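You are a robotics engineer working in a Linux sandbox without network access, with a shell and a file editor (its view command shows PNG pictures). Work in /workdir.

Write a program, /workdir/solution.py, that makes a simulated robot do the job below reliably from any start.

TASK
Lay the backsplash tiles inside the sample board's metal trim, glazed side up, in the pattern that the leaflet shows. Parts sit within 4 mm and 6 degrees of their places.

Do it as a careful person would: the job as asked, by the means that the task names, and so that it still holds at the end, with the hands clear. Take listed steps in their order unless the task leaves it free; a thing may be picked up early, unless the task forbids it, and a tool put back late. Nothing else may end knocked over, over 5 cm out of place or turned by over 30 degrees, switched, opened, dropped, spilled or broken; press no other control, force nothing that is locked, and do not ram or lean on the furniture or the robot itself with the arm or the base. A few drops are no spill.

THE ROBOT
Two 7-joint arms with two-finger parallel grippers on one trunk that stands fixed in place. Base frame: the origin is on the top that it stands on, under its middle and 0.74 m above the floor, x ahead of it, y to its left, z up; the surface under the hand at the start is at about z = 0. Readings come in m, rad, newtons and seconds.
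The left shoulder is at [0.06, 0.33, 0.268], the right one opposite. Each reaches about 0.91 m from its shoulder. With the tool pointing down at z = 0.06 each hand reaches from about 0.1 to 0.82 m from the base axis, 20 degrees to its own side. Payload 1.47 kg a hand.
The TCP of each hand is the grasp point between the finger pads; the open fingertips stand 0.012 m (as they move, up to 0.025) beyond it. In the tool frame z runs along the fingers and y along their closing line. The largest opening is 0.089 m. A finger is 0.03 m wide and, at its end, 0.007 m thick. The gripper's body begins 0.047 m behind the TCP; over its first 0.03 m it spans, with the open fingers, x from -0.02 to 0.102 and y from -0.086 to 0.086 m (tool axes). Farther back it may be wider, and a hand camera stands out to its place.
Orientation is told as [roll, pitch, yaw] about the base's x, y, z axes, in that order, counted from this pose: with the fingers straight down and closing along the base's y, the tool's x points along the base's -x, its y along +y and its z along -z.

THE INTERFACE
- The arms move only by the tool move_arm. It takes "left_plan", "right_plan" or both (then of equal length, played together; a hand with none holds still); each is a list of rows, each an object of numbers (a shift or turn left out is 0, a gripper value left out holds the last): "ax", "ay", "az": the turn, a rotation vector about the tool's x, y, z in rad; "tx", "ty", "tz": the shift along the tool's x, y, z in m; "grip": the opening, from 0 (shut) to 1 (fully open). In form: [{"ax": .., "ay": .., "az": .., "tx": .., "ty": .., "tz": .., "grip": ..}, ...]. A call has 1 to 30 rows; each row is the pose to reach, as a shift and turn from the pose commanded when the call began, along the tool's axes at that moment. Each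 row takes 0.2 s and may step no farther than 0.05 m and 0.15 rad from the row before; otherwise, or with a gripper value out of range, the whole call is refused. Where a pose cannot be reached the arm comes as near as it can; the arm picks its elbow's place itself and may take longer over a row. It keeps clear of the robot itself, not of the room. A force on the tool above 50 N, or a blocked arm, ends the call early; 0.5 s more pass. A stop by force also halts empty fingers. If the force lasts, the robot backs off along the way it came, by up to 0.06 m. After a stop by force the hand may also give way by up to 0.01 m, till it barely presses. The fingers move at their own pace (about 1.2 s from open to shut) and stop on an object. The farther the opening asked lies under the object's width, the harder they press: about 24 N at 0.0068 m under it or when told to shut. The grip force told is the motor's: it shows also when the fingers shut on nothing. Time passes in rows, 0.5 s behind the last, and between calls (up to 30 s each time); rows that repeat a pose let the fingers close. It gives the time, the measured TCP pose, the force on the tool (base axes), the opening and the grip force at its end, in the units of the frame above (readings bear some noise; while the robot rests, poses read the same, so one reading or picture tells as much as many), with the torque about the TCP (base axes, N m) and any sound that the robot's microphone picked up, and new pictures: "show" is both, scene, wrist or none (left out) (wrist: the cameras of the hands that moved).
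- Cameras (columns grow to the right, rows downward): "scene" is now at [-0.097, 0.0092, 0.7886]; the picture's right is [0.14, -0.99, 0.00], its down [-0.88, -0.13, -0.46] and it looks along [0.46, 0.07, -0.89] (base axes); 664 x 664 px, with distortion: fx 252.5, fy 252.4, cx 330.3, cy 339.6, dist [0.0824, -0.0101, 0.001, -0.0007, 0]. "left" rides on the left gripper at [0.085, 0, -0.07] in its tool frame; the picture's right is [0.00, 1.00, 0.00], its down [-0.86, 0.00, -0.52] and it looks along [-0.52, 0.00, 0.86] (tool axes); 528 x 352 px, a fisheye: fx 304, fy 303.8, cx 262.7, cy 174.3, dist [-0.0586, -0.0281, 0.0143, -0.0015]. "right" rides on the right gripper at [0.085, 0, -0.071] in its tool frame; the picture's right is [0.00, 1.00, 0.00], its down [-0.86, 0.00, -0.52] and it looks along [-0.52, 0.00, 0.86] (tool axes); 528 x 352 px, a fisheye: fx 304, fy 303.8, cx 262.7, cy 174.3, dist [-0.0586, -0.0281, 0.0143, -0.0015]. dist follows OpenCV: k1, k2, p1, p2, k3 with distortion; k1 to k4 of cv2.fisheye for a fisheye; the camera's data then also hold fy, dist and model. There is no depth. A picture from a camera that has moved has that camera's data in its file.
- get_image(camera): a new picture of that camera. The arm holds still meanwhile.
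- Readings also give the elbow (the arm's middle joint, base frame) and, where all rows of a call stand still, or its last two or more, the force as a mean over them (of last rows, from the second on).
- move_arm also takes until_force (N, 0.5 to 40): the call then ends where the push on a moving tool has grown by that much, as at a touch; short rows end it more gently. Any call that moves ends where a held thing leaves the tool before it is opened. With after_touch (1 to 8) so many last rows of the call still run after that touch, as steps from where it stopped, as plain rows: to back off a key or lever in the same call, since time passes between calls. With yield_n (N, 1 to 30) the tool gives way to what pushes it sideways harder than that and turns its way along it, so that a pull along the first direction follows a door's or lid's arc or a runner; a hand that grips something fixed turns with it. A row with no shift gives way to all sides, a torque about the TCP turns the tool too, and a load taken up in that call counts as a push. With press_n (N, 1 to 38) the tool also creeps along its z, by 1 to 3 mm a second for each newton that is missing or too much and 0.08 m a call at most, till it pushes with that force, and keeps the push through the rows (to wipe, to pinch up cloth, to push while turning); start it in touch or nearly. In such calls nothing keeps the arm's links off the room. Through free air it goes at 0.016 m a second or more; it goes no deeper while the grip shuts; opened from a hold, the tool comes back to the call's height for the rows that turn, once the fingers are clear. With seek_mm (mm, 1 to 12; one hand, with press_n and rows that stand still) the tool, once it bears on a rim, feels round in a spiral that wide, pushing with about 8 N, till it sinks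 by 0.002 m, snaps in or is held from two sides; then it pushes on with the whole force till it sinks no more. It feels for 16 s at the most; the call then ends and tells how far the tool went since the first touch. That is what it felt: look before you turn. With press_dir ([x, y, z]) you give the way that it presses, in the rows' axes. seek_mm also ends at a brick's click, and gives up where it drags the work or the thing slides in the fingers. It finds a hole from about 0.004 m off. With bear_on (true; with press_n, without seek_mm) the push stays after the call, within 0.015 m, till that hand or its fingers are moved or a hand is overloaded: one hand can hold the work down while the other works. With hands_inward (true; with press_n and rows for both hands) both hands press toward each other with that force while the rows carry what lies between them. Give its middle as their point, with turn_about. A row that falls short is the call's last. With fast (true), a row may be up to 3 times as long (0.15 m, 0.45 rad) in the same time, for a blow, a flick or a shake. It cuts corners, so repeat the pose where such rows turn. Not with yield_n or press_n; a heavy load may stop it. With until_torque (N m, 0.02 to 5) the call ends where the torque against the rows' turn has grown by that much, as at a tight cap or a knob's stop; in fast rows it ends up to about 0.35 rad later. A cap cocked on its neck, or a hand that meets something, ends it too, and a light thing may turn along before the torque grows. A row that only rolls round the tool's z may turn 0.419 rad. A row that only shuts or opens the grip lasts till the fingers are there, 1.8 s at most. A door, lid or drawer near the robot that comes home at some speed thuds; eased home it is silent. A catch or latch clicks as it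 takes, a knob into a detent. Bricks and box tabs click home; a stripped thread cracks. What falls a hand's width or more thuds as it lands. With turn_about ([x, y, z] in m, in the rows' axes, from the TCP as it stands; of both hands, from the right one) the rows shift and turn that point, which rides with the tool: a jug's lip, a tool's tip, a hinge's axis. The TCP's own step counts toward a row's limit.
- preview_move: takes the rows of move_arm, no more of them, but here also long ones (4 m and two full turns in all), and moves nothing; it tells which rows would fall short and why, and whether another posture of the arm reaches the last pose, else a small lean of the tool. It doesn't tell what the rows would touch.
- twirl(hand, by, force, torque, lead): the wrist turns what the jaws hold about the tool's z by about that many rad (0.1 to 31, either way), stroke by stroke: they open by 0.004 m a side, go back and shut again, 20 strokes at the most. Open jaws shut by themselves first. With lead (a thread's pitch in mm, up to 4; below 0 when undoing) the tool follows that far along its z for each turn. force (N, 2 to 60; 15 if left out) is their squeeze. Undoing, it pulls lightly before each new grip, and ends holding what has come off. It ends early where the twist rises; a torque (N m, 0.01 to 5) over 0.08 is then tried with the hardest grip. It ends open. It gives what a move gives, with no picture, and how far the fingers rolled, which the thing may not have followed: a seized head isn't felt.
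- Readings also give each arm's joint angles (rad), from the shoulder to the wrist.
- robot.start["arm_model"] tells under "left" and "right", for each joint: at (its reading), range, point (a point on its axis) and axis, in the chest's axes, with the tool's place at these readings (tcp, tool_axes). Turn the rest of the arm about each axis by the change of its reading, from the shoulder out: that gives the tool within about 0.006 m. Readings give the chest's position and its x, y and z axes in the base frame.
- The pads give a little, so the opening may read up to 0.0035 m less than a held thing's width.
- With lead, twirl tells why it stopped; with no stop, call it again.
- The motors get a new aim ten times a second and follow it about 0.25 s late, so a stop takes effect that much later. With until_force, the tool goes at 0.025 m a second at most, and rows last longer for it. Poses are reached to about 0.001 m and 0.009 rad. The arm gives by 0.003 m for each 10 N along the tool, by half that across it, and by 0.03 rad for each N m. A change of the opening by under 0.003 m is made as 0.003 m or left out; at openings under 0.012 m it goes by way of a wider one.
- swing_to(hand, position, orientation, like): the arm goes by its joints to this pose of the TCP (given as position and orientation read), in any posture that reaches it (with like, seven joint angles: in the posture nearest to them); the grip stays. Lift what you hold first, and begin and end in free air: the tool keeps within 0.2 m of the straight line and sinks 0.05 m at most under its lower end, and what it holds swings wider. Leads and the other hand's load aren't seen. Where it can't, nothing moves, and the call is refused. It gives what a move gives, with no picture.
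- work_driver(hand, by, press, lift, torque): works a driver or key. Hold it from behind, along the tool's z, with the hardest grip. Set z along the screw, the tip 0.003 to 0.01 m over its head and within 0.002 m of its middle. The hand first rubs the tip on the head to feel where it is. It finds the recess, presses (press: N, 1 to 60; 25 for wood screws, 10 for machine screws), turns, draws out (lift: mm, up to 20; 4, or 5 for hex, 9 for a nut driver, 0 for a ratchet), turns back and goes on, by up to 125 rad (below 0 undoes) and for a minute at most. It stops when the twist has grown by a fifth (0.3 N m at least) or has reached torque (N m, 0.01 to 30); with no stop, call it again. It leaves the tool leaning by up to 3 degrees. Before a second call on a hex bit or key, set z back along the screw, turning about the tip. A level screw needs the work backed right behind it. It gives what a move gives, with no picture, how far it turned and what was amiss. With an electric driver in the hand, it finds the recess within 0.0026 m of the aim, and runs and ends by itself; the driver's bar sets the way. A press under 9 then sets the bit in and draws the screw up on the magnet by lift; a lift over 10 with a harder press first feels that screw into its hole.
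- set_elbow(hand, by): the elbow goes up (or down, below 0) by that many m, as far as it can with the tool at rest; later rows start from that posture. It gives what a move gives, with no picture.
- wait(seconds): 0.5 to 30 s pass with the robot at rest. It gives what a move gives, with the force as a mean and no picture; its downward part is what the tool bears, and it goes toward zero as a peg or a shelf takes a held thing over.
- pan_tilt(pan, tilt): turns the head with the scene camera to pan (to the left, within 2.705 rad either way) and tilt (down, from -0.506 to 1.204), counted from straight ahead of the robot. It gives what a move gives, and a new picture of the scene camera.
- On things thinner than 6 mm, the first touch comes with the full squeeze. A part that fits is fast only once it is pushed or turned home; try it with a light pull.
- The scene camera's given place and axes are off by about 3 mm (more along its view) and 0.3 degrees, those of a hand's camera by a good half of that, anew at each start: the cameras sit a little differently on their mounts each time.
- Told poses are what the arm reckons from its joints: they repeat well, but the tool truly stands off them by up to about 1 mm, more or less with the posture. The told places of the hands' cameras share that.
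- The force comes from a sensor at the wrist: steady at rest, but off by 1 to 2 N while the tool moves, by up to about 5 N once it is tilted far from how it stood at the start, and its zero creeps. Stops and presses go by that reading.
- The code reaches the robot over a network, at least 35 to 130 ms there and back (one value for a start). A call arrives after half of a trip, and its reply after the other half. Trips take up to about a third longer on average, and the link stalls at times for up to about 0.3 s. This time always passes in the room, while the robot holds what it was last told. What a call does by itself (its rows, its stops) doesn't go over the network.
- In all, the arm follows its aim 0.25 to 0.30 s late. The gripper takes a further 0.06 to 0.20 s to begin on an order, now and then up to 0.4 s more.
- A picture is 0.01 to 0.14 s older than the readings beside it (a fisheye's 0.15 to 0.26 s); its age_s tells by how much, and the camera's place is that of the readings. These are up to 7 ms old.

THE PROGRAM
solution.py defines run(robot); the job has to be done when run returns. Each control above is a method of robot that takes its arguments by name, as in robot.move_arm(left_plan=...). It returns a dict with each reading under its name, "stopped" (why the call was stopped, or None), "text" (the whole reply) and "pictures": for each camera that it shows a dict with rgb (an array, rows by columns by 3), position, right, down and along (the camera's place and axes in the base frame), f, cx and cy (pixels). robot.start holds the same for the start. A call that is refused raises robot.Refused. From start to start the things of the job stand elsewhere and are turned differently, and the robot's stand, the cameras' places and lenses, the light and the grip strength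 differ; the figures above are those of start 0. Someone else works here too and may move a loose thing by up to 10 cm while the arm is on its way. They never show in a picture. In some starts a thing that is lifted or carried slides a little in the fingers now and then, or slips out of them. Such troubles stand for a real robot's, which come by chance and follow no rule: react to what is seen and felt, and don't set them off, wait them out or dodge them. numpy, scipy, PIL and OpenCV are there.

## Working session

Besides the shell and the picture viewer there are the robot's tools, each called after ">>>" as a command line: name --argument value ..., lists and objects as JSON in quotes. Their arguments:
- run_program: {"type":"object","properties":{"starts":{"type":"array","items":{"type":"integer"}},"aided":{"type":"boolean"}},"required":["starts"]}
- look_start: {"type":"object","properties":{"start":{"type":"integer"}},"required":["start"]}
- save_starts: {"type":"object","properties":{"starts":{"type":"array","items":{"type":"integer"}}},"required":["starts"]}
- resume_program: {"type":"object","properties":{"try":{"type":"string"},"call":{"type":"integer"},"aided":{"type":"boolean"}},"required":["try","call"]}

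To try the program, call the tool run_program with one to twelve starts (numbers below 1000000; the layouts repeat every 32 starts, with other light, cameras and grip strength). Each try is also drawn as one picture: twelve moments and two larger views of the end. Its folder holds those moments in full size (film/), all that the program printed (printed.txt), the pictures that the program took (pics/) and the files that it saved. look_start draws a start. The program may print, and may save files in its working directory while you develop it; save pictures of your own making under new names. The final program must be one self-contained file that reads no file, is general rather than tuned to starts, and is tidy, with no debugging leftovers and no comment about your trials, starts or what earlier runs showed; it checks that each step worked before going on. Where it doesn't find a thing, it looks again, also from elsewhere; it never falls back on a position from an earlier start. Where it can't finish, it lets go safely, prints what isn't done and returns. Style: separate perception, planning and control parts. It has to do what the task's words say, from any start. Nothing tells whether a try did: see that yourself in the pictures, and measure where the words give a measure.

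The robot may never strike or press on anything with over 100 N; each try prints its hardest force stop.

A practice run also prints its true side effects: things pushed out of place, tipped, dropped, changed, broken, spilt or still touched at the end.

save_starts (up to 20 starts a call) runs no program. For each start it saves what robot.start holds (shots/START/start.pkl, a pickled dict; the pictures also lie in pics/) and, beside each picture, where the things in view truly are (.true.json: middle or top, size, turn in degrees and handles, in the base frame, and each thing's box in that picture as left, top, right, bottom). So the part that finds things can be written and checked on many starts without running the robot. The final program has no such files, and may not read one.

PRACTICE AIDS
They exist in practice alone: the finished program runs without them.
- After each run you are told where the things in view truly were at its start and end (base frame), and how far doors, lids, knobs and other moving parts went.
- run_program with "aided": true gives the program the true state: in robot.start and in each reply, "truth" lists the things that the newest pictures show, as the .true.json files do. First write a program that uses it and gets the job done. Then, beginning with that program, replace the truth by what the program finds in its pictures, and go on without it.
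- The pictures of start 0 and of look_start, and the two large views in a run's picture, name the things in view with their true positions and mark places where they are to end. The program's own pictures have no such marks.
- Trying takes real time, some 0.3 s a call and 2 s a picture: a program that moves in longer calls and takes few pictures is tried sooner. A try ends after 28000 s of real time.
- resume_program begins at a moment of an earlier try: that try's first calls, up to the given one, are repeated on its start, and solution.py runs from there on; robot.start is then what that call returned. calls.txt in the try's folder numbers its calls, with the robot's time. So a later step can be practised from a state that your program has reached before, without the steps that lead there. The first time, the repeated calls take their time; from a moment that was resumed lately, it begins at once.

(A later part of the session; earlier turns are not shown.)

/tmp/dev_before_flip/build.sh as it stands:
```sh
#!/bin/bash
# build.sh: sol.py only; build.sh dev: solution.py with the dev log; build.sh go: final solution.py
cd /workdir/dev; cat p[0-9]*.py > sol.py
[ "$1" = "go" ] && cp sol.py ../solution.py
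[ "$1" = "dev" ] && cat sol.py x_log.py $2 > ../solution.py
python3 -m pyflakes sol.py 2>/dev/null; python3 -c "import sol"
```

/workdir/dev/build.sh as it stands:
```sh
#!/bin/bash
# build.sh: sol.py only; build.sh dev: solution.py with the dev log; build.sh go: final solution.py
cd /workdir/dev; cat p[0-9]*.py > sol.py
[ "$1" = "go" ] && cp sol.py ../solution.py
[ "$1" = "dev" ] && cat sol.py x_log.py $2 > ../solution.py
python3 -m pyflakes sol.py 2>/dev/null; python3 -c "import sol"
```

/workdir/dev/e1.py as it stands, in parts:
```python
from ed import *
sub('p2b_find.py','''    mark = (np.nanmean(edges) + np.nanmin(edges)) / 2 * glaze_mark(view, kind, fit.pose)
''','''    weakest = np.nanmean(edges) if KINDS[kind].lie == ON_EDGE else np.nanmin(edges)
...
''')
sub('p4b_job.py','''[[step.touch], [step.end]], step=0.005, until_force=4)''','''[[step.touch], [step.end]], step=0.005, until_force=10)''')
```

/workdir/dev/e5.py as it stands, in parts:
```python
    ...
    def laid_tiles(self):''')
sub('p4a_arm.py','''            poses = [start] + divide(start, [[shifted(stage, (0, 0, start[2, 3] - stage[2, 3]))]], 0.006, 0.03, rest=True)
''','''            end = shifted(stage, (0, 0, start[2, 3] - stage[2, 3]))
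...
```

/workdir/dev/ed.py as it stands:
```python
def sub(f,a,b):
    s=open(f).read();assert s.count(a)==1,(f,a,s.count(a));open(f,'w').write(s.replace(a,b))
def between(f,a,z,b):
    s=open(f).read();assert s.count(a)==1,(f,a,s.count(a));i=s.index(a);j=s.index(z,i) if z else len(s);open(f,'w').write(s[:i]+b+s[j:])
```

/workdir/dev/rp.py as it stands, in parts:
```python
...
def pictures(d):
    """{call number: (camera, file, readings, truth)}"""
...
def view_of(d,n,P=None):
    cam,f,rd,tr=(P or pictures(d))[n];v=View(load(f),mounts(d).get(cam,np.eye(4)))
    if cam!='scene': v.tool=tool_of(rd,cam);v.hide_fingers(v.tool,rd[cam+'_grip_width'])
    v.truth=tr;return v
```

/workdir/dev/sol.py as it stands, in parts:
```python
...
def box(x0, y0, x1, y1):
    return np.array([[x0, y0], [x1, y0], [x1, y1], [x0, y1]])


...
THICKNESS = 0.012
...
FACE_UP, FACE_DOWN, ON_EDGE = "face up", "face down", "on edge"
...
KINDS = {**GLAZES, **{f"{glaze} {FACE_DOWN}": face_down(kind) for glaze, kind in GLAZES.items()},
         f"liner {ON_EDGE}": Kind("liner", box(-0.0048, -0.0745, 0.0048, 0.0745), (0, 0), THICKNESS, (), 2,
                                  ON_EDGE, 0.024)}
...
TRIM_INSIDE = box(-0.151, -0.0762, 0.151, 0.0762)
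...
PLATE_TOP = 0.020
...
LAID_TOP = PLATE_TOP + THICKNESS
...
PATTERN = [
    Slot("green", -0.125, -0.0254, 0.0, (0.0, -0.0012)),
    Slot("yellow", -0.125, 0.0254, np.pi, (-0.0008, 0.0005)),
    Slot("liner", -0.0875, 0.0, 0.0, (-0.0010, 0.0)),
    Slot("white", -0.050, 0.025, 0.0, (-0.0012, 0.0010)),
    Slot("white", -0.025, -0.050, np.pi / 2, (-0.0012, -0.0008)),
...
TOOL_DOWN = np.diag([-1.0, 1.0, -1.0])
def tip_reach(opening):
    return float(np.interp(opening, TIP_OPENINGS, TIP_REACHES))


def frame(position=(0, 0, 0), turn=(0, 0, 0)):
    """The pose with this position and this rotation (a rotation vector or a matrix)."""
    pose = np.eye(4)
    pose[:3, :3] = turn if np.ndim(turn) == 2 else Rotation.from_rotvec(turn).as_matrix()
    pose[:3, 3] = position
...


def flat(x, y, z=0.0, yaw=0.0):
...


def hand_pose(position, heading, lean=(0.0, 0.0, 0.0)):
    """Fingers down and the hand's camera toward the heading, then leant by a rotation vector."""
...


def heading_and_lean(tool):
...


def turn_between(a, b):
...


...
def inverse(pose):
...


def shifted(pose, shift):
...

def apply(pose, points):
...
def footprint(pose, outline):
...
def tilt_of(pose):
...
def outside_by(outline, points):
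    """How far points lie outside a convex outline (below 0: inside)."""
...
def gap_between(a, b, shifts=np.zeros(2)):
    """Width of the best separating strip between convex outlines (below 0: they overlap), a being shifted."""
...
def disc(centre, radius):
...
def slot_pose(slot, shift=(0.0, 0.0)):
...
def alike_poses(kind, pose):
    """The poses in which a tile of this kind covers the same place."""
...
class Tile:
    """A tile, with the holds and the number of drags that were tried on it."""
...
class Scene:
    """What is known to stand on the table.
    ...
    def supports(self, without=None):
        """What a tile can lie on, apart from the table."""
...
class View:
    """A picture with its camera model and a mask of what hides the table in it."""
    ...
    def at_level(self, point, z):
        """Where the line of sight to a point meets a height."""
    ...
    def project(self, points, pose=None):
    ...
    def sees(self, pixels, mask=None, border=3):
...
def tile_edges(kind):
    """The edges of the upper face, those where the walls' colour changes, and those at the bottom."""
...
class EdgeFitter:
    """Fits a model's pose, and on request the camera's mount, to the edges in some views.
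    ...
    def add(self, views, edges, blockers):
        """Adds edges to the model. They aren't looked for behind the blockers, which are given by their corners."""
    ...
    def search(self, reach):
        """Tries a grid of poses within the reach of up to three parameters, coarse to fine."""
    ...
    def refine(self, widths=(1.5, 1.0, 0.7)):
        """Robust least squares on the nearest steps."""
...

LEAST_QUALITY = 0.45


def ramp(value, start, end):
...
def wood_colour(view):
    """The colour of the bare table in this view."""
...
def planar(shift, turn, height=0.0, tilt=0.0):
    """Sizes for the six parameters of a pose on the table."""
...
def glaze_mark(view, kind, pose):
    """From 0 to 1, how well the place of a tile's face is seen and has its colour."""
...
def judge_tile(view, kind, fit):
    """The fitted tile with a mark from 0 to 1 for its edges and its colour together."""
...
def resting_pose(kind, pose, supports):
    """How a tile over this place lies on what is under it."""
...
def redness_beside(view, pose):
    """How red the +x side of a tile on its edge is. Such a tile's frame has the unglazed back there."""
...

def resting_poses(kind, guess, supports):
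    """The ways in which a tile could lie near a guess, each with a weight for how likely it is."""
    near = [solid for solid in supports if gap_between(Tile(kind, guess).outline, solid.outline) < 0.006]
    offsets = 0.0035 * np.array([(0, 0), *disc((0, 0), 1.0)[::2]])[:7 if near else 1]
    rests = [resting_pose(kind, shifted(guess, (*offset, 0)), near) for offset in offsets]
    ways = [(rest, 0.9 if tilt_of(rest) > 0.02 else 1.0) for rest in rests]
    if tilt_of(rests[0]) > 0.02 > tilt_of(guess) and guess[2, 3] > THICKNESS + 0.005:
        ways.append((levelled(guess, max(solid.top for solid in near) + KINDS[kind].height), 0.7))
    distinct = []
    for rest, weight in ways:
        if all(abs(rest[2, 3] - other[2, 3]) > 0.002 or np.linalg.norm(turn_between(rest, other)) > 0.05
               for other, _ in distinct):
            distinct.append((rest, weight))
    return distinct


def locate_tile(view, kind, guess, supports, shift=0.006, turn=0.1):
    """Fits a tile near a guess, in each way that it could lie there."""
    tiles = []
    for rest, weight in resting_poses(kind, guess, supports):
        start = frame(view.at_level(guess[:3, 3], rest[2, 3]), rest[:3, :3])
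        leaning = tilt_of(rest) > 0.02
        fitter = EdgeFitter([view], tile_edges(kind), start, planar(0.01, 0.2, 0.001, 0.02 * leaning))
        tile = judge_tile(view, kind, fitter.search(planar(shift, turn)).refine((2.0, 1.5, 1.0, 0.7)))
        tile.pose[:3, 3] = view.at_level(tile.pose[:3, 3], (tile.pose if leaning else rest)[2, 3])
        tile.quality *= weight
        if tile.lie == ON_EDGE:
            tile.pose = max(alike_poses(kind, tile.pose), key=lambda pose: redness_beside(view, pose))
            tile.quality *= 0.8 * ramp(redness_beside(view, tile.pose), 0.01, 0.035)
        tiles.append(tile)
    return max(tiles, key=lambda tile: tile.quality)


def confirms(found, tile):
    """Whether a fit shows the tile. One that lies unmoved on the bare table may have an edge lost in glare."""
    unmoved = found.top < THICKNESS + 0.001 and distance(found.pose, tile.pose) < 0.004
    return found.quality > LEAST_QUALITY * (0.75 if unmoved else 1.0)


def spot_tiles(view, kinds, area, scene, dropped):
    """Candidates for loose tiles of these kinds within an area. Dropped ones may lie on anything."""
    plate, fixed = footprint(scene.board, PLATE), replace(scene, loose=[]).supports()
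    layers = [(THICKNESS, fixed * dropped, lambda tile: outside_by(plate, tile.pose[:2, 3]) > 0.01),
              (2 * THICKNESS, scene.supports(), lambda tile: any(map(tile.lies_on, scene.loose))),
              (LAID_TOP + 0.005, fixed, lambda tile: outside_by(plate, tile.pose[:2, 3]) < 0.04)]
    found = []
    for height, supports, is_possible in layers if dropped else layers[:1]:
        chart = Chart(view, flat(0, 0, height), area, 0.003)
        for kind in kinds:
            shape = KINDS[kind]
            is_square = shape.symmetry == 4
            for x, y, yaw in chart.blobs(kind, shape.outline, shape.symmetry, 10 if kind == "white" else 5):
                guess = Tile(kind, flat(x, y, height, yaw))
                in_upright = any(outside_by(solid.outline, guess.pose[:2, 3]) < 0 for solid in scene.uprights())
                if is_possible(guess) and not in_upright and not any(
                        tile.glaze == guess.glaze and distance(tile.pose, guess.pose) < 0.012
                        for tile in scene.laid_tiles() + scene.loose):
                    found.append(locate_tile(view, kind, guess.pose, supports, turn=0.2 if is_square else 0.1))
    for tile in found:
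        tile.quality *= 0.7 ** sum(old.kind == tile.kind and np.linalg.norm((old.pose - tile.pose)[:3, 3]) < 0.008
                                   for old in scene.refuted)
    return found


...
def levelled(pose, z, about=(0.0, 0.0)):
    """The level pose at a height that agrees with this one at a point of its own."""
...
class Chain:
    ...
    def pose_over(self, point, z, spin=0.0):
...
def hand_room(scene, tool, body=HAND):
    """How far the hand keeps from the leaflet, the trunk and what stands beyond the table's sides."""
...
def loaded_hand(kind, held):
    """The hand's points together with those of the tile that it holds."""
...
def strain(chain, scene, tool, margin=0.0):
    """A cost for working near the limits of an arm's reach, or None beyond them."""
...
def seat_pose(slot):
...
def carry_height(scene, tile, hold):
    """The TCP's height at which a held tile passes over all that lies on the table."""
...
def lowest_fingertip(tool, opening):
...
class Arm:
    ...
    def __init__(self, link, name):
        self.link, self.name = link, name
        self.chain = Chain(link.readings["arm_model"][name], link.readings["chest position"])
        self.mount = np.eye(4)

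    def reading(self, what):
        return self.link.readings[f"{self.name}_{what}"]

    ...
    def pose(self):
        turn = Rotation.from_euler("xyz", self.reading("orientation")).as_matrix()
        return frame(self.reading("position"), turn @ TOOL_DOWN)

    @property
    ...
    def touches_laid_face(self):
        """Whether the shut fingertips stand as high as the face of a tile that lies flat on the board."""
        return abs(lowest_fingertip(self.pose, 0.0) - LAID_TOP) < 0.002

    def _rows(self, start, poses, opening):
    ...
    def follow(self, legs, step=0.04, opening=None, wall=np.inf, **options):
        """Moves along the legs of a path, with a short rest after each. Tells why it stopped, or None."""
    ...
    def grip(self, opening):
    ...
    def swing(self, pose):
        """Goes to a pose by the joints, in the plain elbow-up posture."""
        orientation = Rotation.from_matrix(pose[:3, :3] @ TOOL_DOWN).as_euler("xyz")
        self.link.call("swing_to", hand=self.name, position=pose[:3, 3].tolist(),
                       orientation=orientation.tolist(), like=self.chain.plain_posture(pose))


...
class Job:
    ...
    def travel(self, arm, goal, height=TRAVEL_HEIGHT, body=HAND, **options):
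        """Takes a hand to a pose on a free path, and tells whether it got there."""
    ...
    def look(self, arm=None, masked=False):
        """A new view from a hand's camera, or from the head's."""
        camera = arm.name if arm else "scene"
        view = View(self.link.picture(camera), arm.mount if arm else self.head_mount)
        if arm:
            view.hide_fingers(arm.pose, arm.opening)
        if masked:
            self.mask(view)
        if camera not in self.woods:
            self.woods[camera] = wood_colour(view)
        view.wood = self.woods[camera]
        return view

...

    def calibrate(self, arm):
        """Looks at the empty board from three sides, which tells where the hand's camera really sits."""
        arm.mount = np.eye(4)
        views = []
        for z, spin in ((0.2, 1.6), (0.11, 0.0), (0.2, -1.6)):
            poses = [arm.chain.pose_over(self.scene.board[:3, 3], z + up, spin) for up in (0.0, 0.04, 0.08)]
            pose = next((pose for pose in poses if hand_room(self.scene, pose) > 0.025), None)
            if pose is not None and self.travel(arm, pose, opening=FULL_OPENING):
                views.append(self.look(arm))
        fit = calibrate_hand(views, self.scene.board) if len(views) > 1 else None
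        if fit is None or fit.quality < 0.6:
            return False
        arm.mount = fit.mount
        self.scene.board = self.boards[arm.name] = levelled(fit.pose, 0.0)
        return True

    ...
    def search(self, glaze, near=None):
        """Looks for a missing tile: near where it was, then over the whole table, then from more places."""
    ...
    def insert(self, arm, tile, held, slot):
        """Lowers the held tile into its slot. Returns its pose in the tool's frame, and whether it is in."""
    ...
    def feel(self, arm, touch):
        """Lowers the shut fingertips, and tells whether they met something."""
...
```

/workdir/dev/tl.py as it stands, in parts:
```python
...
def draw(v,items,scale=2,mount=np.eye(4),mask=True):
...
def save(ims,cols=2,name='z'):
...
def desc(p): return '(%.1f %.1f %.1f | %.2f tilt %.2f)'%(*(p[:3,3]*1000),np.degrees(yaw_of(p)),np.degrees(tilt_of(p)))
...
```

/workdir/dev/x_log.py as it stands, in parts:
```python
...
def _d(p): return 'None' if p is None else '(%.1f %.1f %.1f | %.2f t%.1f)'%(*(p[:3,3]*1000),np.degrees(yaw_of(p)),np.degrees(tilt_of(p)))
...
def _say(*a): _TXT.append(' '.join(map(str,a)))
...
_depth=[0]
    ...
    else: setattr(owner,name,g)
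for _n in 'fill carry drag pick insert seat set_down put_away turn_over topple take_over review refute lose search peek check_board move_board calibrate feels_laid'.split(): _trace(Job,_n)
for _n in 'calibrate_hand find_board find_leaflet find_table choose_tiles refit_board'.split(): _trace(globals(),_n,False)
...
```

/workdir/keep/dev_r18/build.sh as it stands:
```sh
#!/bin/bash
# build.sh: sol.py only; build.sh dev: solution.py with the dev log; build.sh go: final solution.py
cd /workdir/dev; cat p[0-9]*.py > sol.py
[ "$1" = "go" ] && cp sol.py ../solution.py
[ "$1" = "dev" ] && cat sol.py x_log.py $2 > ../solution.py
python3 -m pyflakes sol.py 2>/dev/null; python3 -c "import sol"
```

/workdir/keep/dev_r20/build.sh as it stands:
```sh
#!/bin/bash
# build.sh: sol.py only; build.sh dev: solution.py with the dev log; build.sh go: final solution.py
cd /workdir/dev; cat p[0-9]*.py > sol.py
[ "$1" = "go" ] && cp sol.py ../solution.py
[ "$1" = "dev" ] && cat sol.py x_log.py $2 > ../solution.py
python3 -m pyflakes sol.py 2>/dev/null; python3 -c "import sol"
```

View /workdir/pics/z.png

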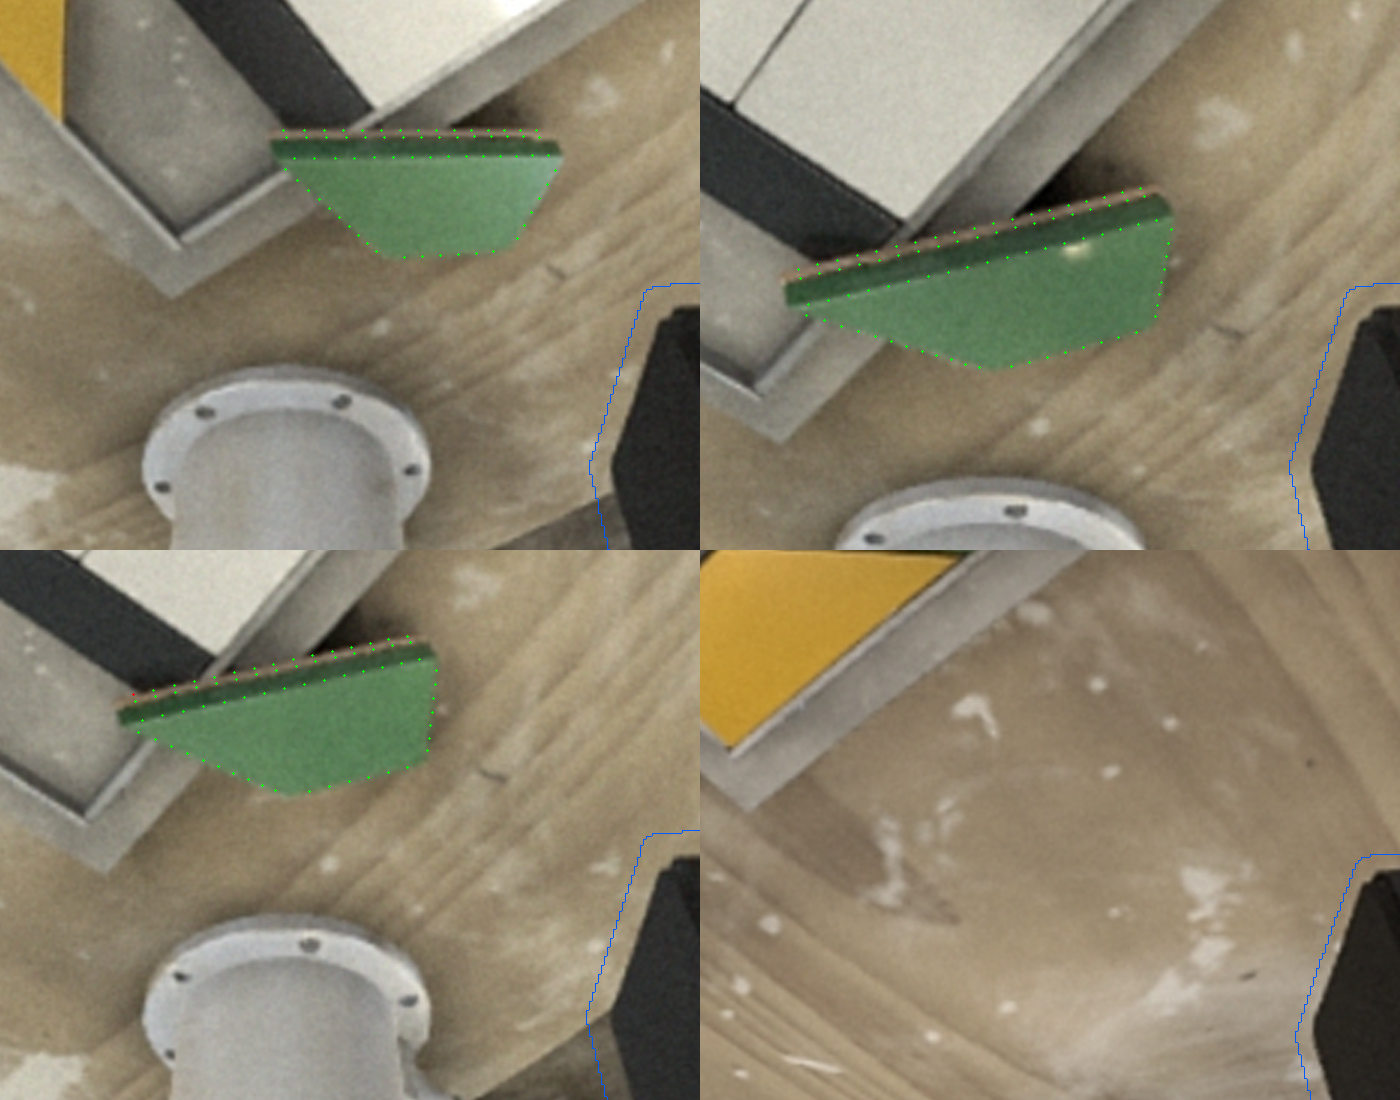

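```bash
cd /workdir/dev; cp sol.py /tmp/old_sol.py; python3 - <<'E'
from ed import *
between('p2b_find.py','def resting_poses(kind, guess, supports):','def confirms(found, tile):','''def resting_poses(kind, guess, supports):
    """The ways in which a tile could lie near a guess, each with a weight for how likely it is."""
    gaps = [gap_between(Tile(kind, guess).outline, solid.outline) for solid in supports]
    near, beneath = ([solid for solid, gap in zip(supports, gaps) if gap < most] for most in (0.006, -0.008))
    offsets = 0.0035 * np.array([(0, 0), *disc((0, 0), 1.0)[::2]])[:7 if near else 1]
    rests = [resting_pose(kind, shifted(guess, (*offset, 0)), near) for offset in offsets]
    ways = [(rest, LEANING_WEIGHT if tilt_of(rest) > 0.02 else 1.0)
            for rest in [*rests, resting_pose(kind, guess, beneath)]]
    if tilt_of(guess) > 0.05:
        ways.insert(0, (guess, LEANING_WEIGHT))
    elif tilt_of(rests[0]) > 0.02 and guess[2, 3] > THICKNESS + 0.005:
        ways.append((levelled(guess, max(solid.top for solid in near) + KINDS[kind].height), 0.7))
    distinct = []
    for rest, weight in ways:
        if all(abs(rest[2, 3] - other[2, 3]) > 0.002 or np.linalg.norm(turn_between(rest, other)) > 0.05
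               for other, _ in distinct):
            distinct.append((rest, weight))
    return distinct


def fit_tile(view, kind, start, weight, shift, turn, play):
    """Fits a tile near a pose. "play" tells how far its tilt may differ."""
    fitter = EdgeFitter([view], tile_edges(kind), start, planar(0.01, 0.2, max(0.001, 0.04 * play), play))
    tile = judge_tile(view, kind, fitter.search(planar(shift, turn)).refine((2.0, 1.5, 1.0, 0.7)))
    tile.pose[:3, 3] = view.at_level(tile.pose[:3, 3], (tile.pose if play else start)[2, 3])
    tile.quality *= weight
    if tile.lie == ON_EDGE:
        tile.pose = max(alike_poses(kind, tile.pose), key=lambda pose: redness_beside(view, pose))
        tile.quality *= 0.8 * ramp(redness_beside(view, tile.pose), 0.01, 0.035)
    return tile


def locate_tile(view, kind, guess, supports, shift=0.006, turn=0.1):
    """Fits a tile near a guess, in each way that it could lie there. A leaning one may be rocked to any side."""
    tiles = [fit_tile(view, kind, frame(view.at_level(guess[:3, 3], rest[2, 3]), rest[:3, :3]), weight,
                      shift, turn, 0.02 * (tilt_of(rest) > 0.02))
             for rest, weight in resting_poses(kind, guess, supports)]
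    best = max(tiles, key=lambda tile: tile.quality)
    if tilt_of(best.pose) > 0.02 and 0.15 < best.quality < 0.7:
        tiles += [fit_tile(view, kind, best.pose @ frame(turn=(*rock, 0)), LEANING_WEIGHT ** 2, 0.005, 0.08, 0.07)
                  for rock in [(0, 0), *disc((0, 0), 0.17)[::2]]]
    return max(tiles, key=lambda tile: tile.quality)


''')
sub('p2b_find.py','LEAST_QUALITY = 0.45\n','LEAST_QUALITY = 0.45\nLEANING_WEIGHT = 0.9\n')
E
./build.sh; cat > t42.py <<'E'
from rp import *
import importlib.util,sys,time
sp=importlib.util.spec_from_file_location('old','/tmp/old_sol.py');old=importlib.util.module_from_spec(sp);sys.modules['old']=old;sp.loader.exec_module(old)
def setup(d,laid,n0):
    P=pictures(d);T=open(d+'/trace.txt').read().split(f'#{n0} picture')[0]
    b=re.findall(r'refit_board  -> \((\S+) (\S+) \S+ \| (\S+)',T)[-1];board=flat(float(b[0])/1e3,float(b[1])/1e3,0,np.radians(float(b[2])))
    l=re.findall(r'find_leaflet  -> \((\S+) (\S+) \S+ \| (\S+)',T)[-1];leaf=flat(float(l[0])/1e3,float(l[1])/1e3,0,np.radians(float(l[2])))
    sc=Scene(board,leaf,box(-0.06,-0.7,0.78,0.6),[np.array([0.06,0.33]),np.array([0.06,-0.33])]);sc.laid={i:seat_pose(i) for i in range(laid)}
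    woods={}
    def vw(n):
        v=view_of(d,n,P);cam=P[n][0]
        if cam not in woods: woods[cam]=wood_colour(view_of(d,min(m for m in P if P[m][0]==cam),P))
        v.wood=woods[cam];return v
    return P,sc,vw
if __name__=='__main__':
  for d,laid,n0,n1,kind,at in (('../keep/r24/102',10,361,470,'green',(0.16,0.2)),('../keep/r24/119',6,215,330,'white',(0.402,-0.122))):
    P,sc,vw=setup(d,laid,n0)
    for n in [n for n in P if n0<=n<=n1 and P[n][0]!='scene']:
        v=vw(n);out=[]
        if not v.sees(v.project(np.array([[*at,0.03]])))[0]: continue
        for m in (old,sol):
            t0=time.time();c=m.spot_tiles(v,[kind,kind+' '+FACE_DOWN],box(at[0]-0.2,at[1]-0.3,at[0]+0.2,at[1]+0.3),sc,True);t1=time.time()-t0
            c=sorted(c,key=lambda t:-t.quality);good=[t for t in c if np.hypot(*(t.pose[:2,3]-at))<0.03 and t.kind==kind];bad=[t for t in c if t not in good]
            out.append((desc(good[0].pose)+'q%.2f'%good[0].quality if good else '-')+' bad %.2f %.1fs'%(bad[0].quality if bad else 0,t1))
        print(n,*out,sep=' || ')
E
python3 t42.py
```

```text
361 || (161.2 206.7 31.4 | -49.64 tilt 21.86)q0.74 bad 0.16 1.3s || (161.2 206.7 31.4 | -49.64 tilt 21.86)q0.74 bad 0.31 1.8s
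366 || (159.9 205.5 27.7 | -39.99 tilt 16.67)q0.41 bad 0.00 1.2s || (159.8 207.5 28.7 | -48.76 tilt 20.83)q0.66 bad 0.00 2.4s
369 || (160.0 206.2 30.6 | -47.62 tilt 21.35)q0.65 bad 0.00 1.3s || (159.8 207.9 29.3 | -49.34 tilt 21.19)q0.74 bad 0.00 1.5s
373 || (161.1 207.2 30.5 | -49.11 tilt 21.47)q0.74 bad 0.00 1.3s || (161.1 207.2 30.5 | -49.11 tilt 21.47)q0.74 bad 0.00 1.5s
376 || (160.3 206.3 30.6 | -47.56 tilt 21.25)q0.63 bad 0.00 1.1s || (160.4 207.8 29.6 | -49.18 tilt 21.07)q0.73 bad 0.00 1.4s
380 || (180.9 217.7 35.8 | -55.78 tilt 22.73)q0.37 bad 0.85 1.2s || (169.6 215.7 34.5 | -48.70 tilt 11.13)q0.59 bad 0.85 1.1s
384 || (146.5 213.5 12.0 | -176.47 tilt 0.00)q0.57 bad 0.52 1.1s || (175.1 205.1 33.9 | 2.26 tilt 26.19)q0.75 bad 0.52 1.4s
387 || (161.9 207.8 30.9 | -50.91 tilt 22.09)q0.76 bad 0.00 1.2s || (161.9 207.8 30.9 | -50.91 tilt 22.09)q0.76 bad 0.00 1.2s
392 || (160.4 206.8 30.4 | -50.05 tilt 21.75)q0.73 bad 0.00 1.0s || (160.4 206.8 30.4 | -50.05 tilt 21.75)q0.73 bad 0.00 1.3s
395 || (159.9 206.2 30.5 | -47.91 tilt 21.45)q0.64 bad 0.00 0.9s || (160.0 207.7 29.5 | -49.46 tilt 21.20)q0.74 bad 0.00 1.3s
398 || (170.6 210.0 30.8 | -54.47 tilt 22.88)q0.30 bad 0.88 1.0s || (164.7 210.3 29.4 | -50.21 tilt 17.70)q0.69 bad 0.88 1.7s
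402 || (160.1 207.4 29.3 | -19.58 tilt 26.61)q0.23 bad 0.00 1.1s || (158.3 211.4 26.6 | -47.22 tilt 20.20)q0.65 bad 0.00 1.3s
405 || (159.3 207.8 29.7 | -49.60 tilt 21.43)q0.68 bad 0.00 1.2s || (159.3 207.8 29.7 | -49.60 tilt 21.43)q0.68 bad 0.00 1.8s
413 || (178.4 221.0 31.4 | -48.59 tilt 18.85)q0.45 bad 0.32 1.2s || (174.6 214.7 31.4 | -41.13 tilt 7.07)q0.50 bad 0.32 2.0s
417 || (159.3 207.2 26.5 | -42.20 tilt 17.51)q0.37 bad 0.00 1.6s || (159.6 208.3 27.7 | -48.47 tilt 20.68)q0.67 bad 0.00 2.3s
420 || (161.0 205.5 30.8 | -45.71 tilt 20.66)q0.52 bad 0.00 1.3s || (159.8 208.0 28.8 | -48.54 tilt 20.56)q0.67 bad 0.00 1.9s
424 || (171.1 210.7 31.1 | -55.62 tilt 22.92)q0.30 bad 0.88 1.3s || (165.9 206.0 30.3 | -55.95 tilt 16.05)q0.58 bad 0.88 1.5s
430 || (160.4 207.2 29.8 | -49.11 tilt 21.38)q0.72 bad 0.00 1.3s || (160.4 207.2 29.8 | -49.11 tilt 21.38)q0.72 bad 0.00 1.7s
433 || (160.5 207.1 30.7 | -49.91 tilt 21.80)q0.73 bad 0.00 1.2s || (160.5 207.1 30.7 | -49.91 tilt 21.80)q0.73 bad 0.00 1.4s
436 || (170.2 210.8 30.7 | -54.26 tilt 22.91)q0.28 bad 0.83 1.1s || (166.7 206.4 30.1 | -56.66 tilt 13.44)q0.55 bad 0.83 1.3s
440 || (157.3 207.0 25.6 | -36.54 tilt 17.41)q0.53 bad 0.00 1.1s || (159.5 209.6 27.2 | -50.44 tilt 21.68)q0.66 bad 0.00 1.6s
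443 || (160.4 207.5 30.5 | -50.02 tilt 22.04)q0.73 bad 0.00 1.3s || (160.4 207.5 30.5 | -50.02 tilt 22.04)q0.73 bad 0.00 1.4s
451 || (149.1 185.9 30.9 | 136.30 tilt 20.13)q0.50 bad 0.38 1.1s || (149.1 185.9 30.9 | 136.30 tilt 20.13)q0.50 bad 0.49 2.2s
455 || (161.5 204.0 31.3 | -43.37 tilt 20.48)q0.38 bad 0.00 1.3s || (159.2 208.0 29.3 | -49.03 tilt 20.89)q0.73 bad 0.00 1.7s
458 || (160.1 207.1 30.3 | -47.22 tilt 21.00)q0.68 bad 0.07 1.2s || (159.9 208.5 29.6 | -49.15 tilt 20.92)q0.73 bad 0.07 1.6s
462 || (170.1 210.7 30.7 | -55.25 tilt 22.85)q0.29 bad 0.87 1.1s || (167.0 205.7 30.1 | -57.64 tilt 12.85)q0.53 bad 0.87 1.4s
466 || (164.8 209.8 25.6 | -24.62 tilt 19.38)q0.23 bad 0.00 1.0s || (159.2 211.5 26.5 | -45.51 tilt 19.70)q0.62 bad 0.00 1.3s
470 || (159.7 207.0 29.7 | -49.63 tilt 21.52)q0.68 bad 0.00 1.2s || (159.9 207.9 28.3 | -48.71 tilt 20.76)q0.68 bad 0.00 1.7s
215 || (403.6 -121.1 35.6 | 178.42 tilt 5.86)q0.59 bad 0.28 1.5s || (402.4 -121.0 31.3 | 179.48 tilt 1.76)q0.76 bad 0.28 2.3s
218 || - bad 0.33 1.3s || - bad 0.33 1.5s
225 || (403.6 -120.2 38.4 | 178.05 tilt 7.83)q0.70 bad 0.25 1.2s || (402.4 -120.5 32.7 | 179.23 tilt 2.19)q0.74 bad 0.25 1.9s
228 || (402.7 -120.6 41.4 | 2.84 tilt 2.01)q0.17 bad 0.29 1.4s || (403.2 -119.5 32.4 | -0.65 tilt 1.01)q0.65 bad 0.29 2.0s
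231 || (403.3 -120.6 38.2 | 178.05 tilt 7.91)q0.67 bad 0.26 1.8s || (402.0 -121.0 31.7 | 179.32 tilt 2.16)q0.74 bad 0.26 2.0s
234 || (408.1 -103.0 42.6 | -179.70 tilt 2.00)q0.39 bad 0.74 0.9s || - bad 0.74 1.0s
235 || (404.4 -120.3 32.0 | 179.91 tilt 0.00)q0.45 bad 0.33 1.0s || (404.4 -120.3 32.0 | 179.91 tilt 0.00)q0.45 bad 0.37 1.5s
238 || (400.2 -121.3 37.1 | -179.52 tilt 6.57)q0.66 bad 0.29 1.4s || (400.8 -120.7 32.9 | -179.95 tilt 1.59)q0.66 bad 0.29 2.2s
258 || (407.7 -122.0 40.3 | 176.38 tilt 7.50)q0.32 bad 0.34 1.5s || (403.8 -119.7 32.0 | 179.83 tilt 0.00)q0.53 bad 0.48 2.4s
272 || (406.7 -119.8 32.0 | 179.53 tilt 0.00)q0.40 bad 0.29 0.8s || (406.7 -119.8 32.0 | 179.53 tilt 0.00)q0.40 bad 0.29 0.8s
276 || (407.5 -113.8 41.7 | 178.16 tilt 3.45)q0.64 bad 0.31 1.2s || (407.5 -113.8 41.7 | 178.16 tilt 3.45)q0.64 bad 0.31 1.5s
279 || (404.7 -120.8 41.1 | -0.18 tilt 0.95)q0.28 bad 0.31 0.8s || (404.7 -120.8 41.1 | -0.18 tilt 0.95)q0.28 bad 0.31 0.9s
282 || (403.2 -119.5 38.0 | 178.05 tilt 7.48)q0.70 bad 0.28 1.4s || (401.6 -120.1 31.4 | 179.47 tilt 1.61)q0.73 bad 0.28 2.7s
285 || (407.9 -121.5 37.4 | -179.02 tilt 7.14)q0.33 bad 0.73 0.8s || (407.9 -121.5 37.4 | -179.02 tilt 7.14)q0.33 bad 0.73 0.9s
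286 || (403.7 -124.8 36.3 | 179.92 tilt 10.41)q0.36 bad 0.31 0.9s || (404.8 -119.9 32.0 | -180.00 tilt 0.00)q0.47 bad 0.36 1.9s
289 || (400.0 -121.2 37.1 | -179.41 tilt 6.58)q0.66 bad 0.29 1.3s || (400.0 -121.2 37.1 | -179.41 tilt 6.58)q0.66 bad 0.29 1.7s
313 || (408.9 -125.5 42.0 | 178.67 tilt 2.64)q0.32 bad 0.34 1.3s || (404.0 -119.5 32.0 | 179.83 tilt 0.00)q0.48 bad 0.46 2.2s
325 || (407.1 -119.5 32.0 | 179.45 tilt 0.00)q0.41 bad 0.29 0.7s || (407.1 -119.5 32.0 | 179.45 tilt 0.00)q0.41 bad 0.30 0.9s
328 || (405.2 -117.6 38.0 | 176.20 tilt 5.93)q0.60 bad 0.29 0.9s || (405.2 -117.6 38.0 | 176.20 tilt 5.93)q0.60 bad 0.29 1.1s
```

```bash
cd /workdir/dev; cat > t43.py <<'E'
from t42 import *
P,sc,vw=setup('../keep/r24/119',6,215)
print(desc(sc.board))
g=sc.board@slot_pose(PATTERN[6]);ims=[]
for n in (197,206,215,218,225,228,231,238,276,279):
    v=vw(n);t=locate_tile(v,'white',g,sc.supports())
    f=EdgeFitter([v],tile_edges('white'),g,planar(0.01,0.2,0.001,0)).search(planar(0.006,0.1)).refine((2.0, 1.5, 1.0, 0.7))
    print(n,desc(t.pose),'%.2f'%t.quality,desc(inverse(sc.board)@f.pose),f.support[:8],'%.2f'%glaze_mark(v,'white',f.pose))
    if n in (215,218,228,279):
        c=v.project(g[:3,3][None])[0]*2.5;x,y=int(np.clip(c[0]-300,0,700)),int(np.clip(c[1]-280,0,320))
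        ims.append(draw(v,[(tile_edges('white')[:4],f.pose)],2.5)[y:y+560,x:x+600])
save(ims)
E
python3 t43.py
```

```text
(351.7 -100.2 0.0 | -90.29 tilt 0.00)
197 (402.1 -124.1 32.0 | -0.21 tilt 0.00) 0.95 (24.2 50.5 30.9 | 90.08 tilt 0.00) [0.94 0.96 0.98 0.97  nan  nan 0.94  nan] 1.00
206 (402.1 -123.4 32.0 | -0.13 tilt 0.00) 0.90 (23.0 50.3 31.6 | 90.16 tilt 0.00) [0.87 0.94 0.92 0.94  nan 0.97  nan  nan] 1.00
215 (402.6 -120.6 32.0 | -0.12 tilt 0.00) 0.87 (20.3 50.7 31.2 | 90.17 tilt 0.00) [0.83 0.91 0.89 0.93  nan 0.95  nan  nan] 1.00
218 (402.3 -120.1 32.0 | -0.14 tilt 0.00) 0.77 (19.8 50.7 31.8 | 90.15 tilt 0.00) [0.92 0.94 0.66 0.97  nan  nan 0.    nan] 1.00
225 (402.3 -120.1 32.0 | -0.26 tilt 0.00) 0.89 (19.7 50.6 31.8 | 90.03 tilt 0.00) [0.87 0.98 0.86 0.95  nan 0.81  nan  nan] 1.00
228 (403.3 -119.5 32.0 | -0.38 tilt 0.00) 0.78 (18.8 51.7 31.6 | 89.91 tilt 0.00) [0.96 0.85 0.69 0.96 0.51  nan  nan  nan] 1.00
231 (402.0 -120.5 32.0 | -0.18 tilt 0.00) 0.88 (20.2 50.2 31.3 | 90.11 tilt 0.00) [0.85 0.98 0.84 0.96  nan 0.85  nan  nan] 1.00
238 (401.0 -121.4 32.0 | -0.16 tilt 0.00) 0.81 (21.6 49.6 31.1 | 90.13 tilt 0.00) [0.89 0.93 0.74 0.96  nan  nan 0.07 0.62] 1.00
276 (401.3 -119.7 32.0 | 0.09 tilt 0.00) 0.77 (19.4 49.5 31.7 | 90.38 tilt 0.00) [0.86 0.96 0.68 0.94  nan 0.53 0.27  nan] 1.00
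279 (402.9 -118.8 32.0 | -0.31 tilt 0.00) 0.70 (18.2 51.3 31.7 | 89.98 tilt 0.00) [0.97 0.91 0.55 0.96 0.65  nan  nan  nan] 1.00
```

View /workdir/pics/z.png

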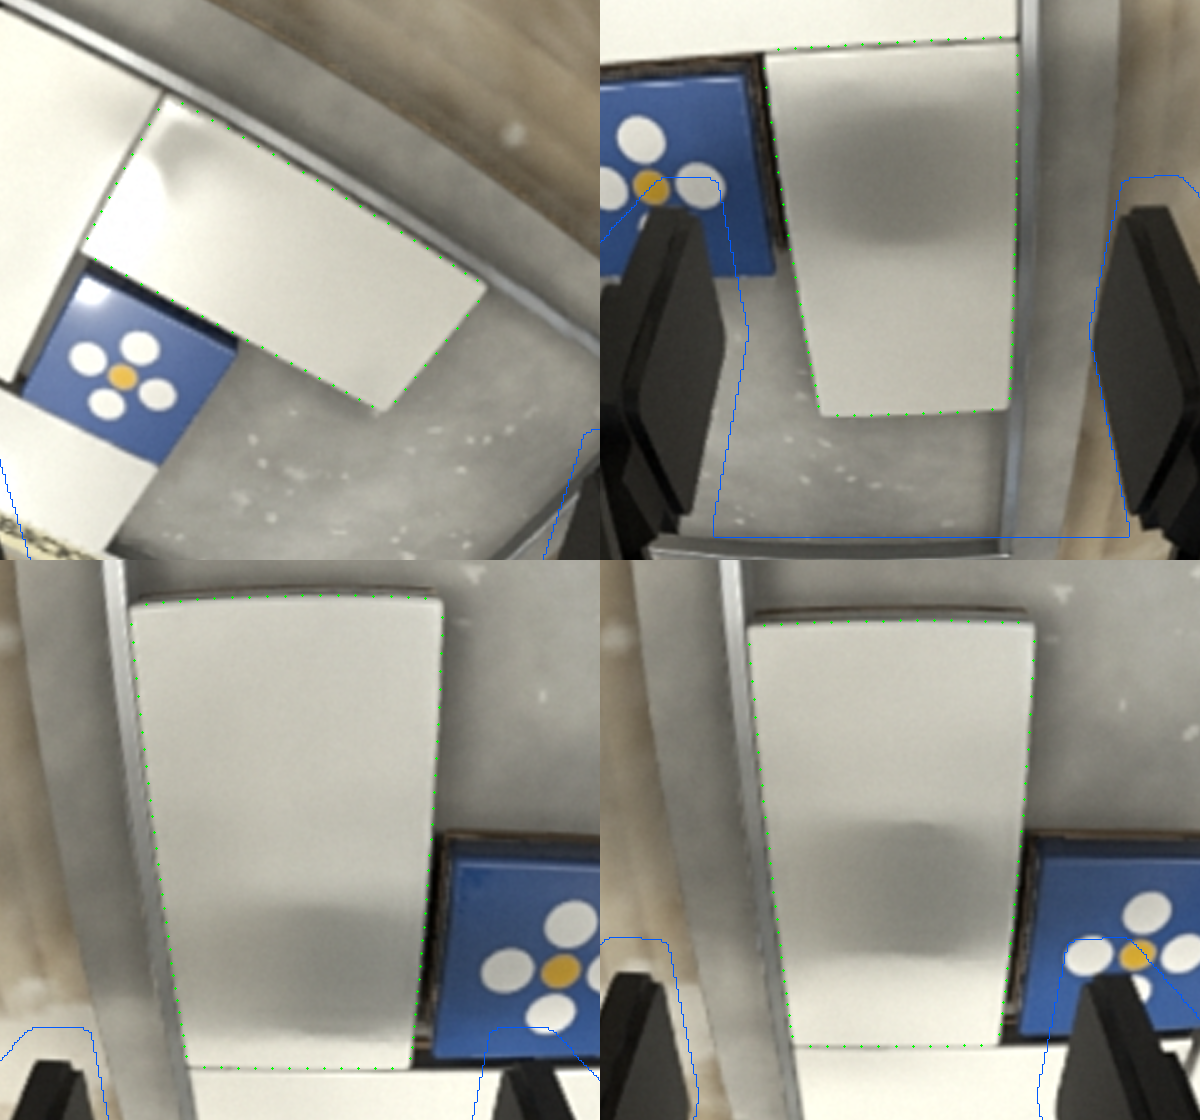

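```bash
cd /workdir/dev; python3 - <<'E'
from ed import *
sub('p2b_find.py','''                    found.append(locate_tile(view, kind, guess.pose, supports, turn=0.2 if is_square else 0.1))
''','''                    found.append(locate_tile(view, kind, guess.pose, supports, turn=0.2 if is_square else 0.1))
    # One that has fallen into a slot hardly stands out from its neighbours by colour.
    found += [locate_tile(view, slot.kind, scene.board @ slot_pose(slot), fixed) for index, slot in enumerate(PATTERN)
              if dropped and index not in scene.laid and slot.kind in kinds]
''')
sub('p4a_arm.py','''        self.mount = np.eye(4)

    def reading''','''        self.mount = np.eye(4)
        self.height_error = np.zeros(3)

    def reading''')
sub('p4a_arm.py','''        return frame(self.reading("position"), turn @ TOOL_DOWN)
''','''        return frame(self.reading("position") - self.height_error, turn @ TOOL_DOWN)
''')
sub('p4a_arm.py','''        return abs(lowest_fingertip(self.pose, 0.0) - LAID_TOP) < 0.002
''','''        return -0.005 < lowest_fingertip(self.pose, 0.0) - LAID_TOP < 0.002

    def picture(self):
        picture = self.link.picture(self.name)
        return dict(picture, position=picture["position"] - self.height_error)
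''')
sub('p4a_arm.py','position=pose[:3, 3].tolist(),','position=(pose[:3, 3] + self.height_error).tolist(),')
sub('p4b_job.py','''        view = View(self.link.picture(camera), arm.mount if arm else self.head_mount)
''','''        view = View(arm.picture(), arm.mount) if arm else View(self.link.picture(camera), self.head_mount)
''')
sub('p4b_job.py','''    def calibrate(self, arm):
        """Looks at the empty board from three sides, which tells where the hand's camera really sits."""
        arm.mount = np.eye(4)
''','''    def gauge_height(self, arm):
        """Touches the empty board, which tells by how much the arm misreads its height."""
        for spin in (1.6, 0.0, -1.6):
            touch = arm.chain.pose_over(self.scene.board[:3, 3], PLATE_TOP + tip_reach(0.0), spin)
            if strain(arm.chain, self.scene, touch, 0.005) is not None:
                if self.travel(arm, shifted(touch, (0, 0, 0.02)), opening=0.0) and self.feel(arm, touch):
                    error = lowest_fingertip(arm.pose, 0.0) - PLATE_TOP
                    arm.height_error[2] += error * (abs(error) < 0.005)
                return

    def calibrate(self, arm):
        """Looks at the empty board from three sides, which tells where the hand's camera really sits."""
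        self.gauge_height(arm)
        arm.mount = np.eye(4)
''')
sub('x_log.py',"move_board calibrate feels_laid'","move_board calibrate gauge_height feels_laid'")
E
grep -n "def feel" -A4 p4b_job.py; ./build.sh; awk 'length>120' sol.py; python3 t42.py | tail -18 | cut -d'|' -f1,4- | cut -c1-140; cat x_flip.py | head -40
```

```text
340:    def feel(self, arm, touch):
341-        """Lowers the shut fingertips, and tells whether they met something."""
342-        return bool(arm.go(shifted(touch, (0, 0, -0.007)), step=0.003, until_force=2.5))
343-
344-    def carry(self, arm, step):
--
471:    def feels_laid(self, tile):
472-        step = self.first_feasible(cheapest(touches(self.scene, self.chains, tile, np.zeros(2)), 9))
473-        if step is None:
474-            return False
475-        arm = self.arms[step.side]
218 || (402.3 -120.1 32.0 | -0.14 tilt 0.00)q0.77 bad 0.33 2.7s
225 | 178.05 tilt 7.83)q0.70 bad 0.25 1.3s || (402.3 -120.1 32.0 | -0.26 tilt 0.00)q0.89 bad 0.31 2.5s
228 | 2.84 tilt 2.01)q0.17 bad 0.29 1.5s || (403.3 -119.5 32.0 | -0.38 tilt 0.00)q0.78 bad 0.33 3.1s
231 | 178.05 tilt 7.91)q0.67 bad 0.26 1.5s || (402.0 -120.5 32.0 | -0.18 tilt 0.00)q0.88 bad 0.30 2.1s
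234 | -179.70 tilt 2.00)q0.39 bad 0.74 0.9s || (408.9 -121.2 32.0 | 0.18 tilt 0.00)q0.43 bad 0.74 1.3s
235 | 179.91 tilt 0.00)q0.45 bad 0.33 1.3s || (404.4 -120.3 32.0 | -0.07 tilt 0.00)q0.45 bad 0.38 1.9s
238 | -179.52 tilt 6.57)q0.66 bad 0.29 1.7s || (401.0 -121.4 32.0 | -0.16 tilt 0.00)q0.81 bad 0.29 3.4s
258 | 176.38 tilt 7.50)q0.32 bad 0.34 2.0s || (403.8 -119.7 32.0 | 179.83 tilt 0.00)q0.53 bad 0.48 2.6s
272 | 179.53 tilt 0.00)q0.40 bad 0.29 1.1s || (406.7 -119.8 32.0 | 179.53 tilt 0.00)q0.40 bad 0.29 1.1s
276 | 178.16 tilt 3.45)q0.64 bad 0.31 1.1s || (401.3 -119.7 32.0 | 0.09 tilt 0.00)q0.77 bad 0.31 1.8s
279 | -0.18 tilt 0.95)q0.28 bad 0.31 0.8s || (402.9 -118.8 32.0 | -0.31 tilt 0.00)q0.70 bad 0.32 1.8s
282 | 178.05 tilt 7.48)q0.70 bad 0.28 1.4s || (401.8 -119.6 32.0 | -0.14 tilt 0.00)q0.87 bad 0.31 2.9s
285 | -179.02 tilt 7.14)q0.33 bad 0.73 0.8s || (408.4 -121.9 32.0 | 0.32 tilt 0.00)q0.37 bad 0.73 1.3s
286 | 179.92 tilt 10.41)q0.36 bad 0.31 1.0s || (404.8 -120.0 32.0 | 0.03 tilt 0.00)q0.47 bad 0.38 1.4s
289 | -179.41 tilt 6.58)q0.66 bad 0.29 1.3s || (400.8 -121.3 32.0 | -0.12 tilt 0.00)q0.79 bad 0.29 2.5s
313 | 178.67 tilt 2.64)q0.32 bad 0.34 1.3s || (404.0 -119.5 32.0 | 179.83 tilt 0.00)q0.48 bad 0.46 2.6s
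325 | 179.45 tilt 0.00)q0.41 bad 0.29 1.1s || (407.1 -119.5 32.0 | 179.45 tilt 0.00)q0.41 bad 0.30 1.5s
328 | 176.20 tilt 5.93)q0.60 bad 0.29 0.9s || (401.4 -119.5 32.0 | -0.01 tilt 0.00)q0.73 bad 0.29 1.4s

# ---- experiment: make tiles lie face down / on edge, then let the pipeline recover them
_te,_lk=tile_edges,likeness
for _g,_k in list(GLAZES.items()):
    _TEST={}
def tile_edges(kind): return _te(kind.split('#')[0])
def likeness(kind,c): return _lk(kind.split('#')[0],c)
def _recover(self,glaze):
    acts={Carry:self.carry,Drag:self.drag,Turnover:self.turn_over,Toppling:self.topple}
    for _ in range(5):
        odd=[t for t in self.scene.loose if t.lie!=FACE_UP]
        if not odd: break
        step=self.first_feasible(rightings(self.scene,self.chains,odd[0]))
        if step is None: print('no step');break
        acts[type(step)](self.arms[step.side],step)
    print(glaze,'recovered:',self.missing()[glaze]==0 and all(t.lie==FACE_UP for t in self.scene.loose),self.link.readings['time_s'])
def _spoil(self,glaze):
    KINDS[glaze+'#']=GLAZES[glaze]._replace(grips=face_down(GLAZES[glaze]).grips,lie=FACE_DOWN,glaze=glaze)
    for t in [t for t in self.scene.loose if t.kind==glaze]:
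        t.kind=glaze+'#'
        step=self.first_feasible(cheapest([(c,Turnover(s,t,g)) for c,s,g in takings(self.scene,self.chains,t,t)],4))
        if step:
            upd=Job.update_or_search
            def after(job,view,tile,**k):
                if tile.kind==glaze:
                    del KINDS[glaze+'#'];job.lose(tile,tile.pose[:3,3]);return False
                return upd(job,view,tile,**k)
            Job.update_or_search=after
            self.turn_over(self.arms[step.side],step);Job.update_or_search=upd;break
        t.kind=glaze
    KINDS.pop(glaze+'#',None)
    for t in self.scene.loose: t.kind=t.kind.split('#')[0]
    print(glaze,'spoilt:',[_fmt(t) for t in self.scene.loose if t.lie!=FACE_UP],self.link.readings['time_s'])
def _edge(self):
    for t in [t for t in self.scene.loose if t.kind=='liner']:
        ways=[w for w in takings(self.scene,self.chains,t,t) if abs(w[2].hold[1,3])>0.025 and inverse(w[2].hold)[0,3]<0]
        step=self.first_feasible(cheapest([(c,Turnover(s,t,g)) for c,s,g in ways],4))
        if step: break
    else: print('no edge step');return
    a=self.arms[step.side];b=next(o for o in self.arms.values() if o is not a)
```

```bash
cd /workdir/dev; cat > x_drop.py <<'E'


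# ---- development only: drops tiles on purpose, to exercise the recovery
_bring=Job.bring
_D={'rng':None,'done':set(),'n':0}
def _bring2(self,arm,tile,held,tool):
    if _D['rng'] is None:
        _D['rng']=np.random.default_rng(int(abs(self.scene.board[0,3])*1e7)+7)
        _D['when']=set(_D['rng'].choice(11,5,replace=False).tolist())
    rng=_D['rng'];k=len(self.scene.laid)
    over_board=outside_by(footprint(self.scene.board,TRIM_INSIDE),(tool@held)[:2,3])<0
    if k not in _D['when'] or k in _D['done'] or not over_board: return _bring(self,arm,tile,held,tool)
    _D['done'].add(k)
    height=carry_height(self.scene,tile,inverse(held));body=loaded_hand(tile.kind,held)
    for _ in range(200):
        u=rng.random()
        if u<0.45: p=apply(self.scene.board,(*rng.uniform((-0.2,-0.13),(0.2,0.12)),0))
        elif u<0.6 and len(self.scene.loose)>1: p=rng.choice([t for t in self.scene.loose if t is not tile]).pose[:3,3]+rng.normal(0,0.025,3)
        else:
            s=rng.uniform(0.5,1.0);p=arm.pose[:3,3]*(1-s)+tool[:3,3]*s
        way=tool[:2,3]-arm.pose[:2,3];way=np.append(way/np.linalg.norm(way),0)
        end=hand_pose((*p[:2],height),heading_and_lean(tool)[0]+rng.normal(0,0.6));a,b=shifted(end,-0.03*way),shifted(end,0.03*way)
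        if all(strain(arm.chain,self.scene,x,0.01) is not None and hand_room(self.scene,x,body)>0.02 for x in(a,b)): break
    else: return _bring(self,arm,tile,held,tool)
    if not _bring(self,arm,tile,held,a): return False
    _say(' '*_depth[0]+'DROP',tile.kind,_d(end@held));_D['n']+=1
    arm.follow([[b]],step=0.03,opening=KINDS[tile.kind].width+0.008)
    arm.grip(0.0)
    return False
Job.bring=_bring2
E
./build.sh dev x_drop.py; python3 -c "
import sys;sys.path.insert(0,'/workdir');import solution"
```

```text
(no output)
```

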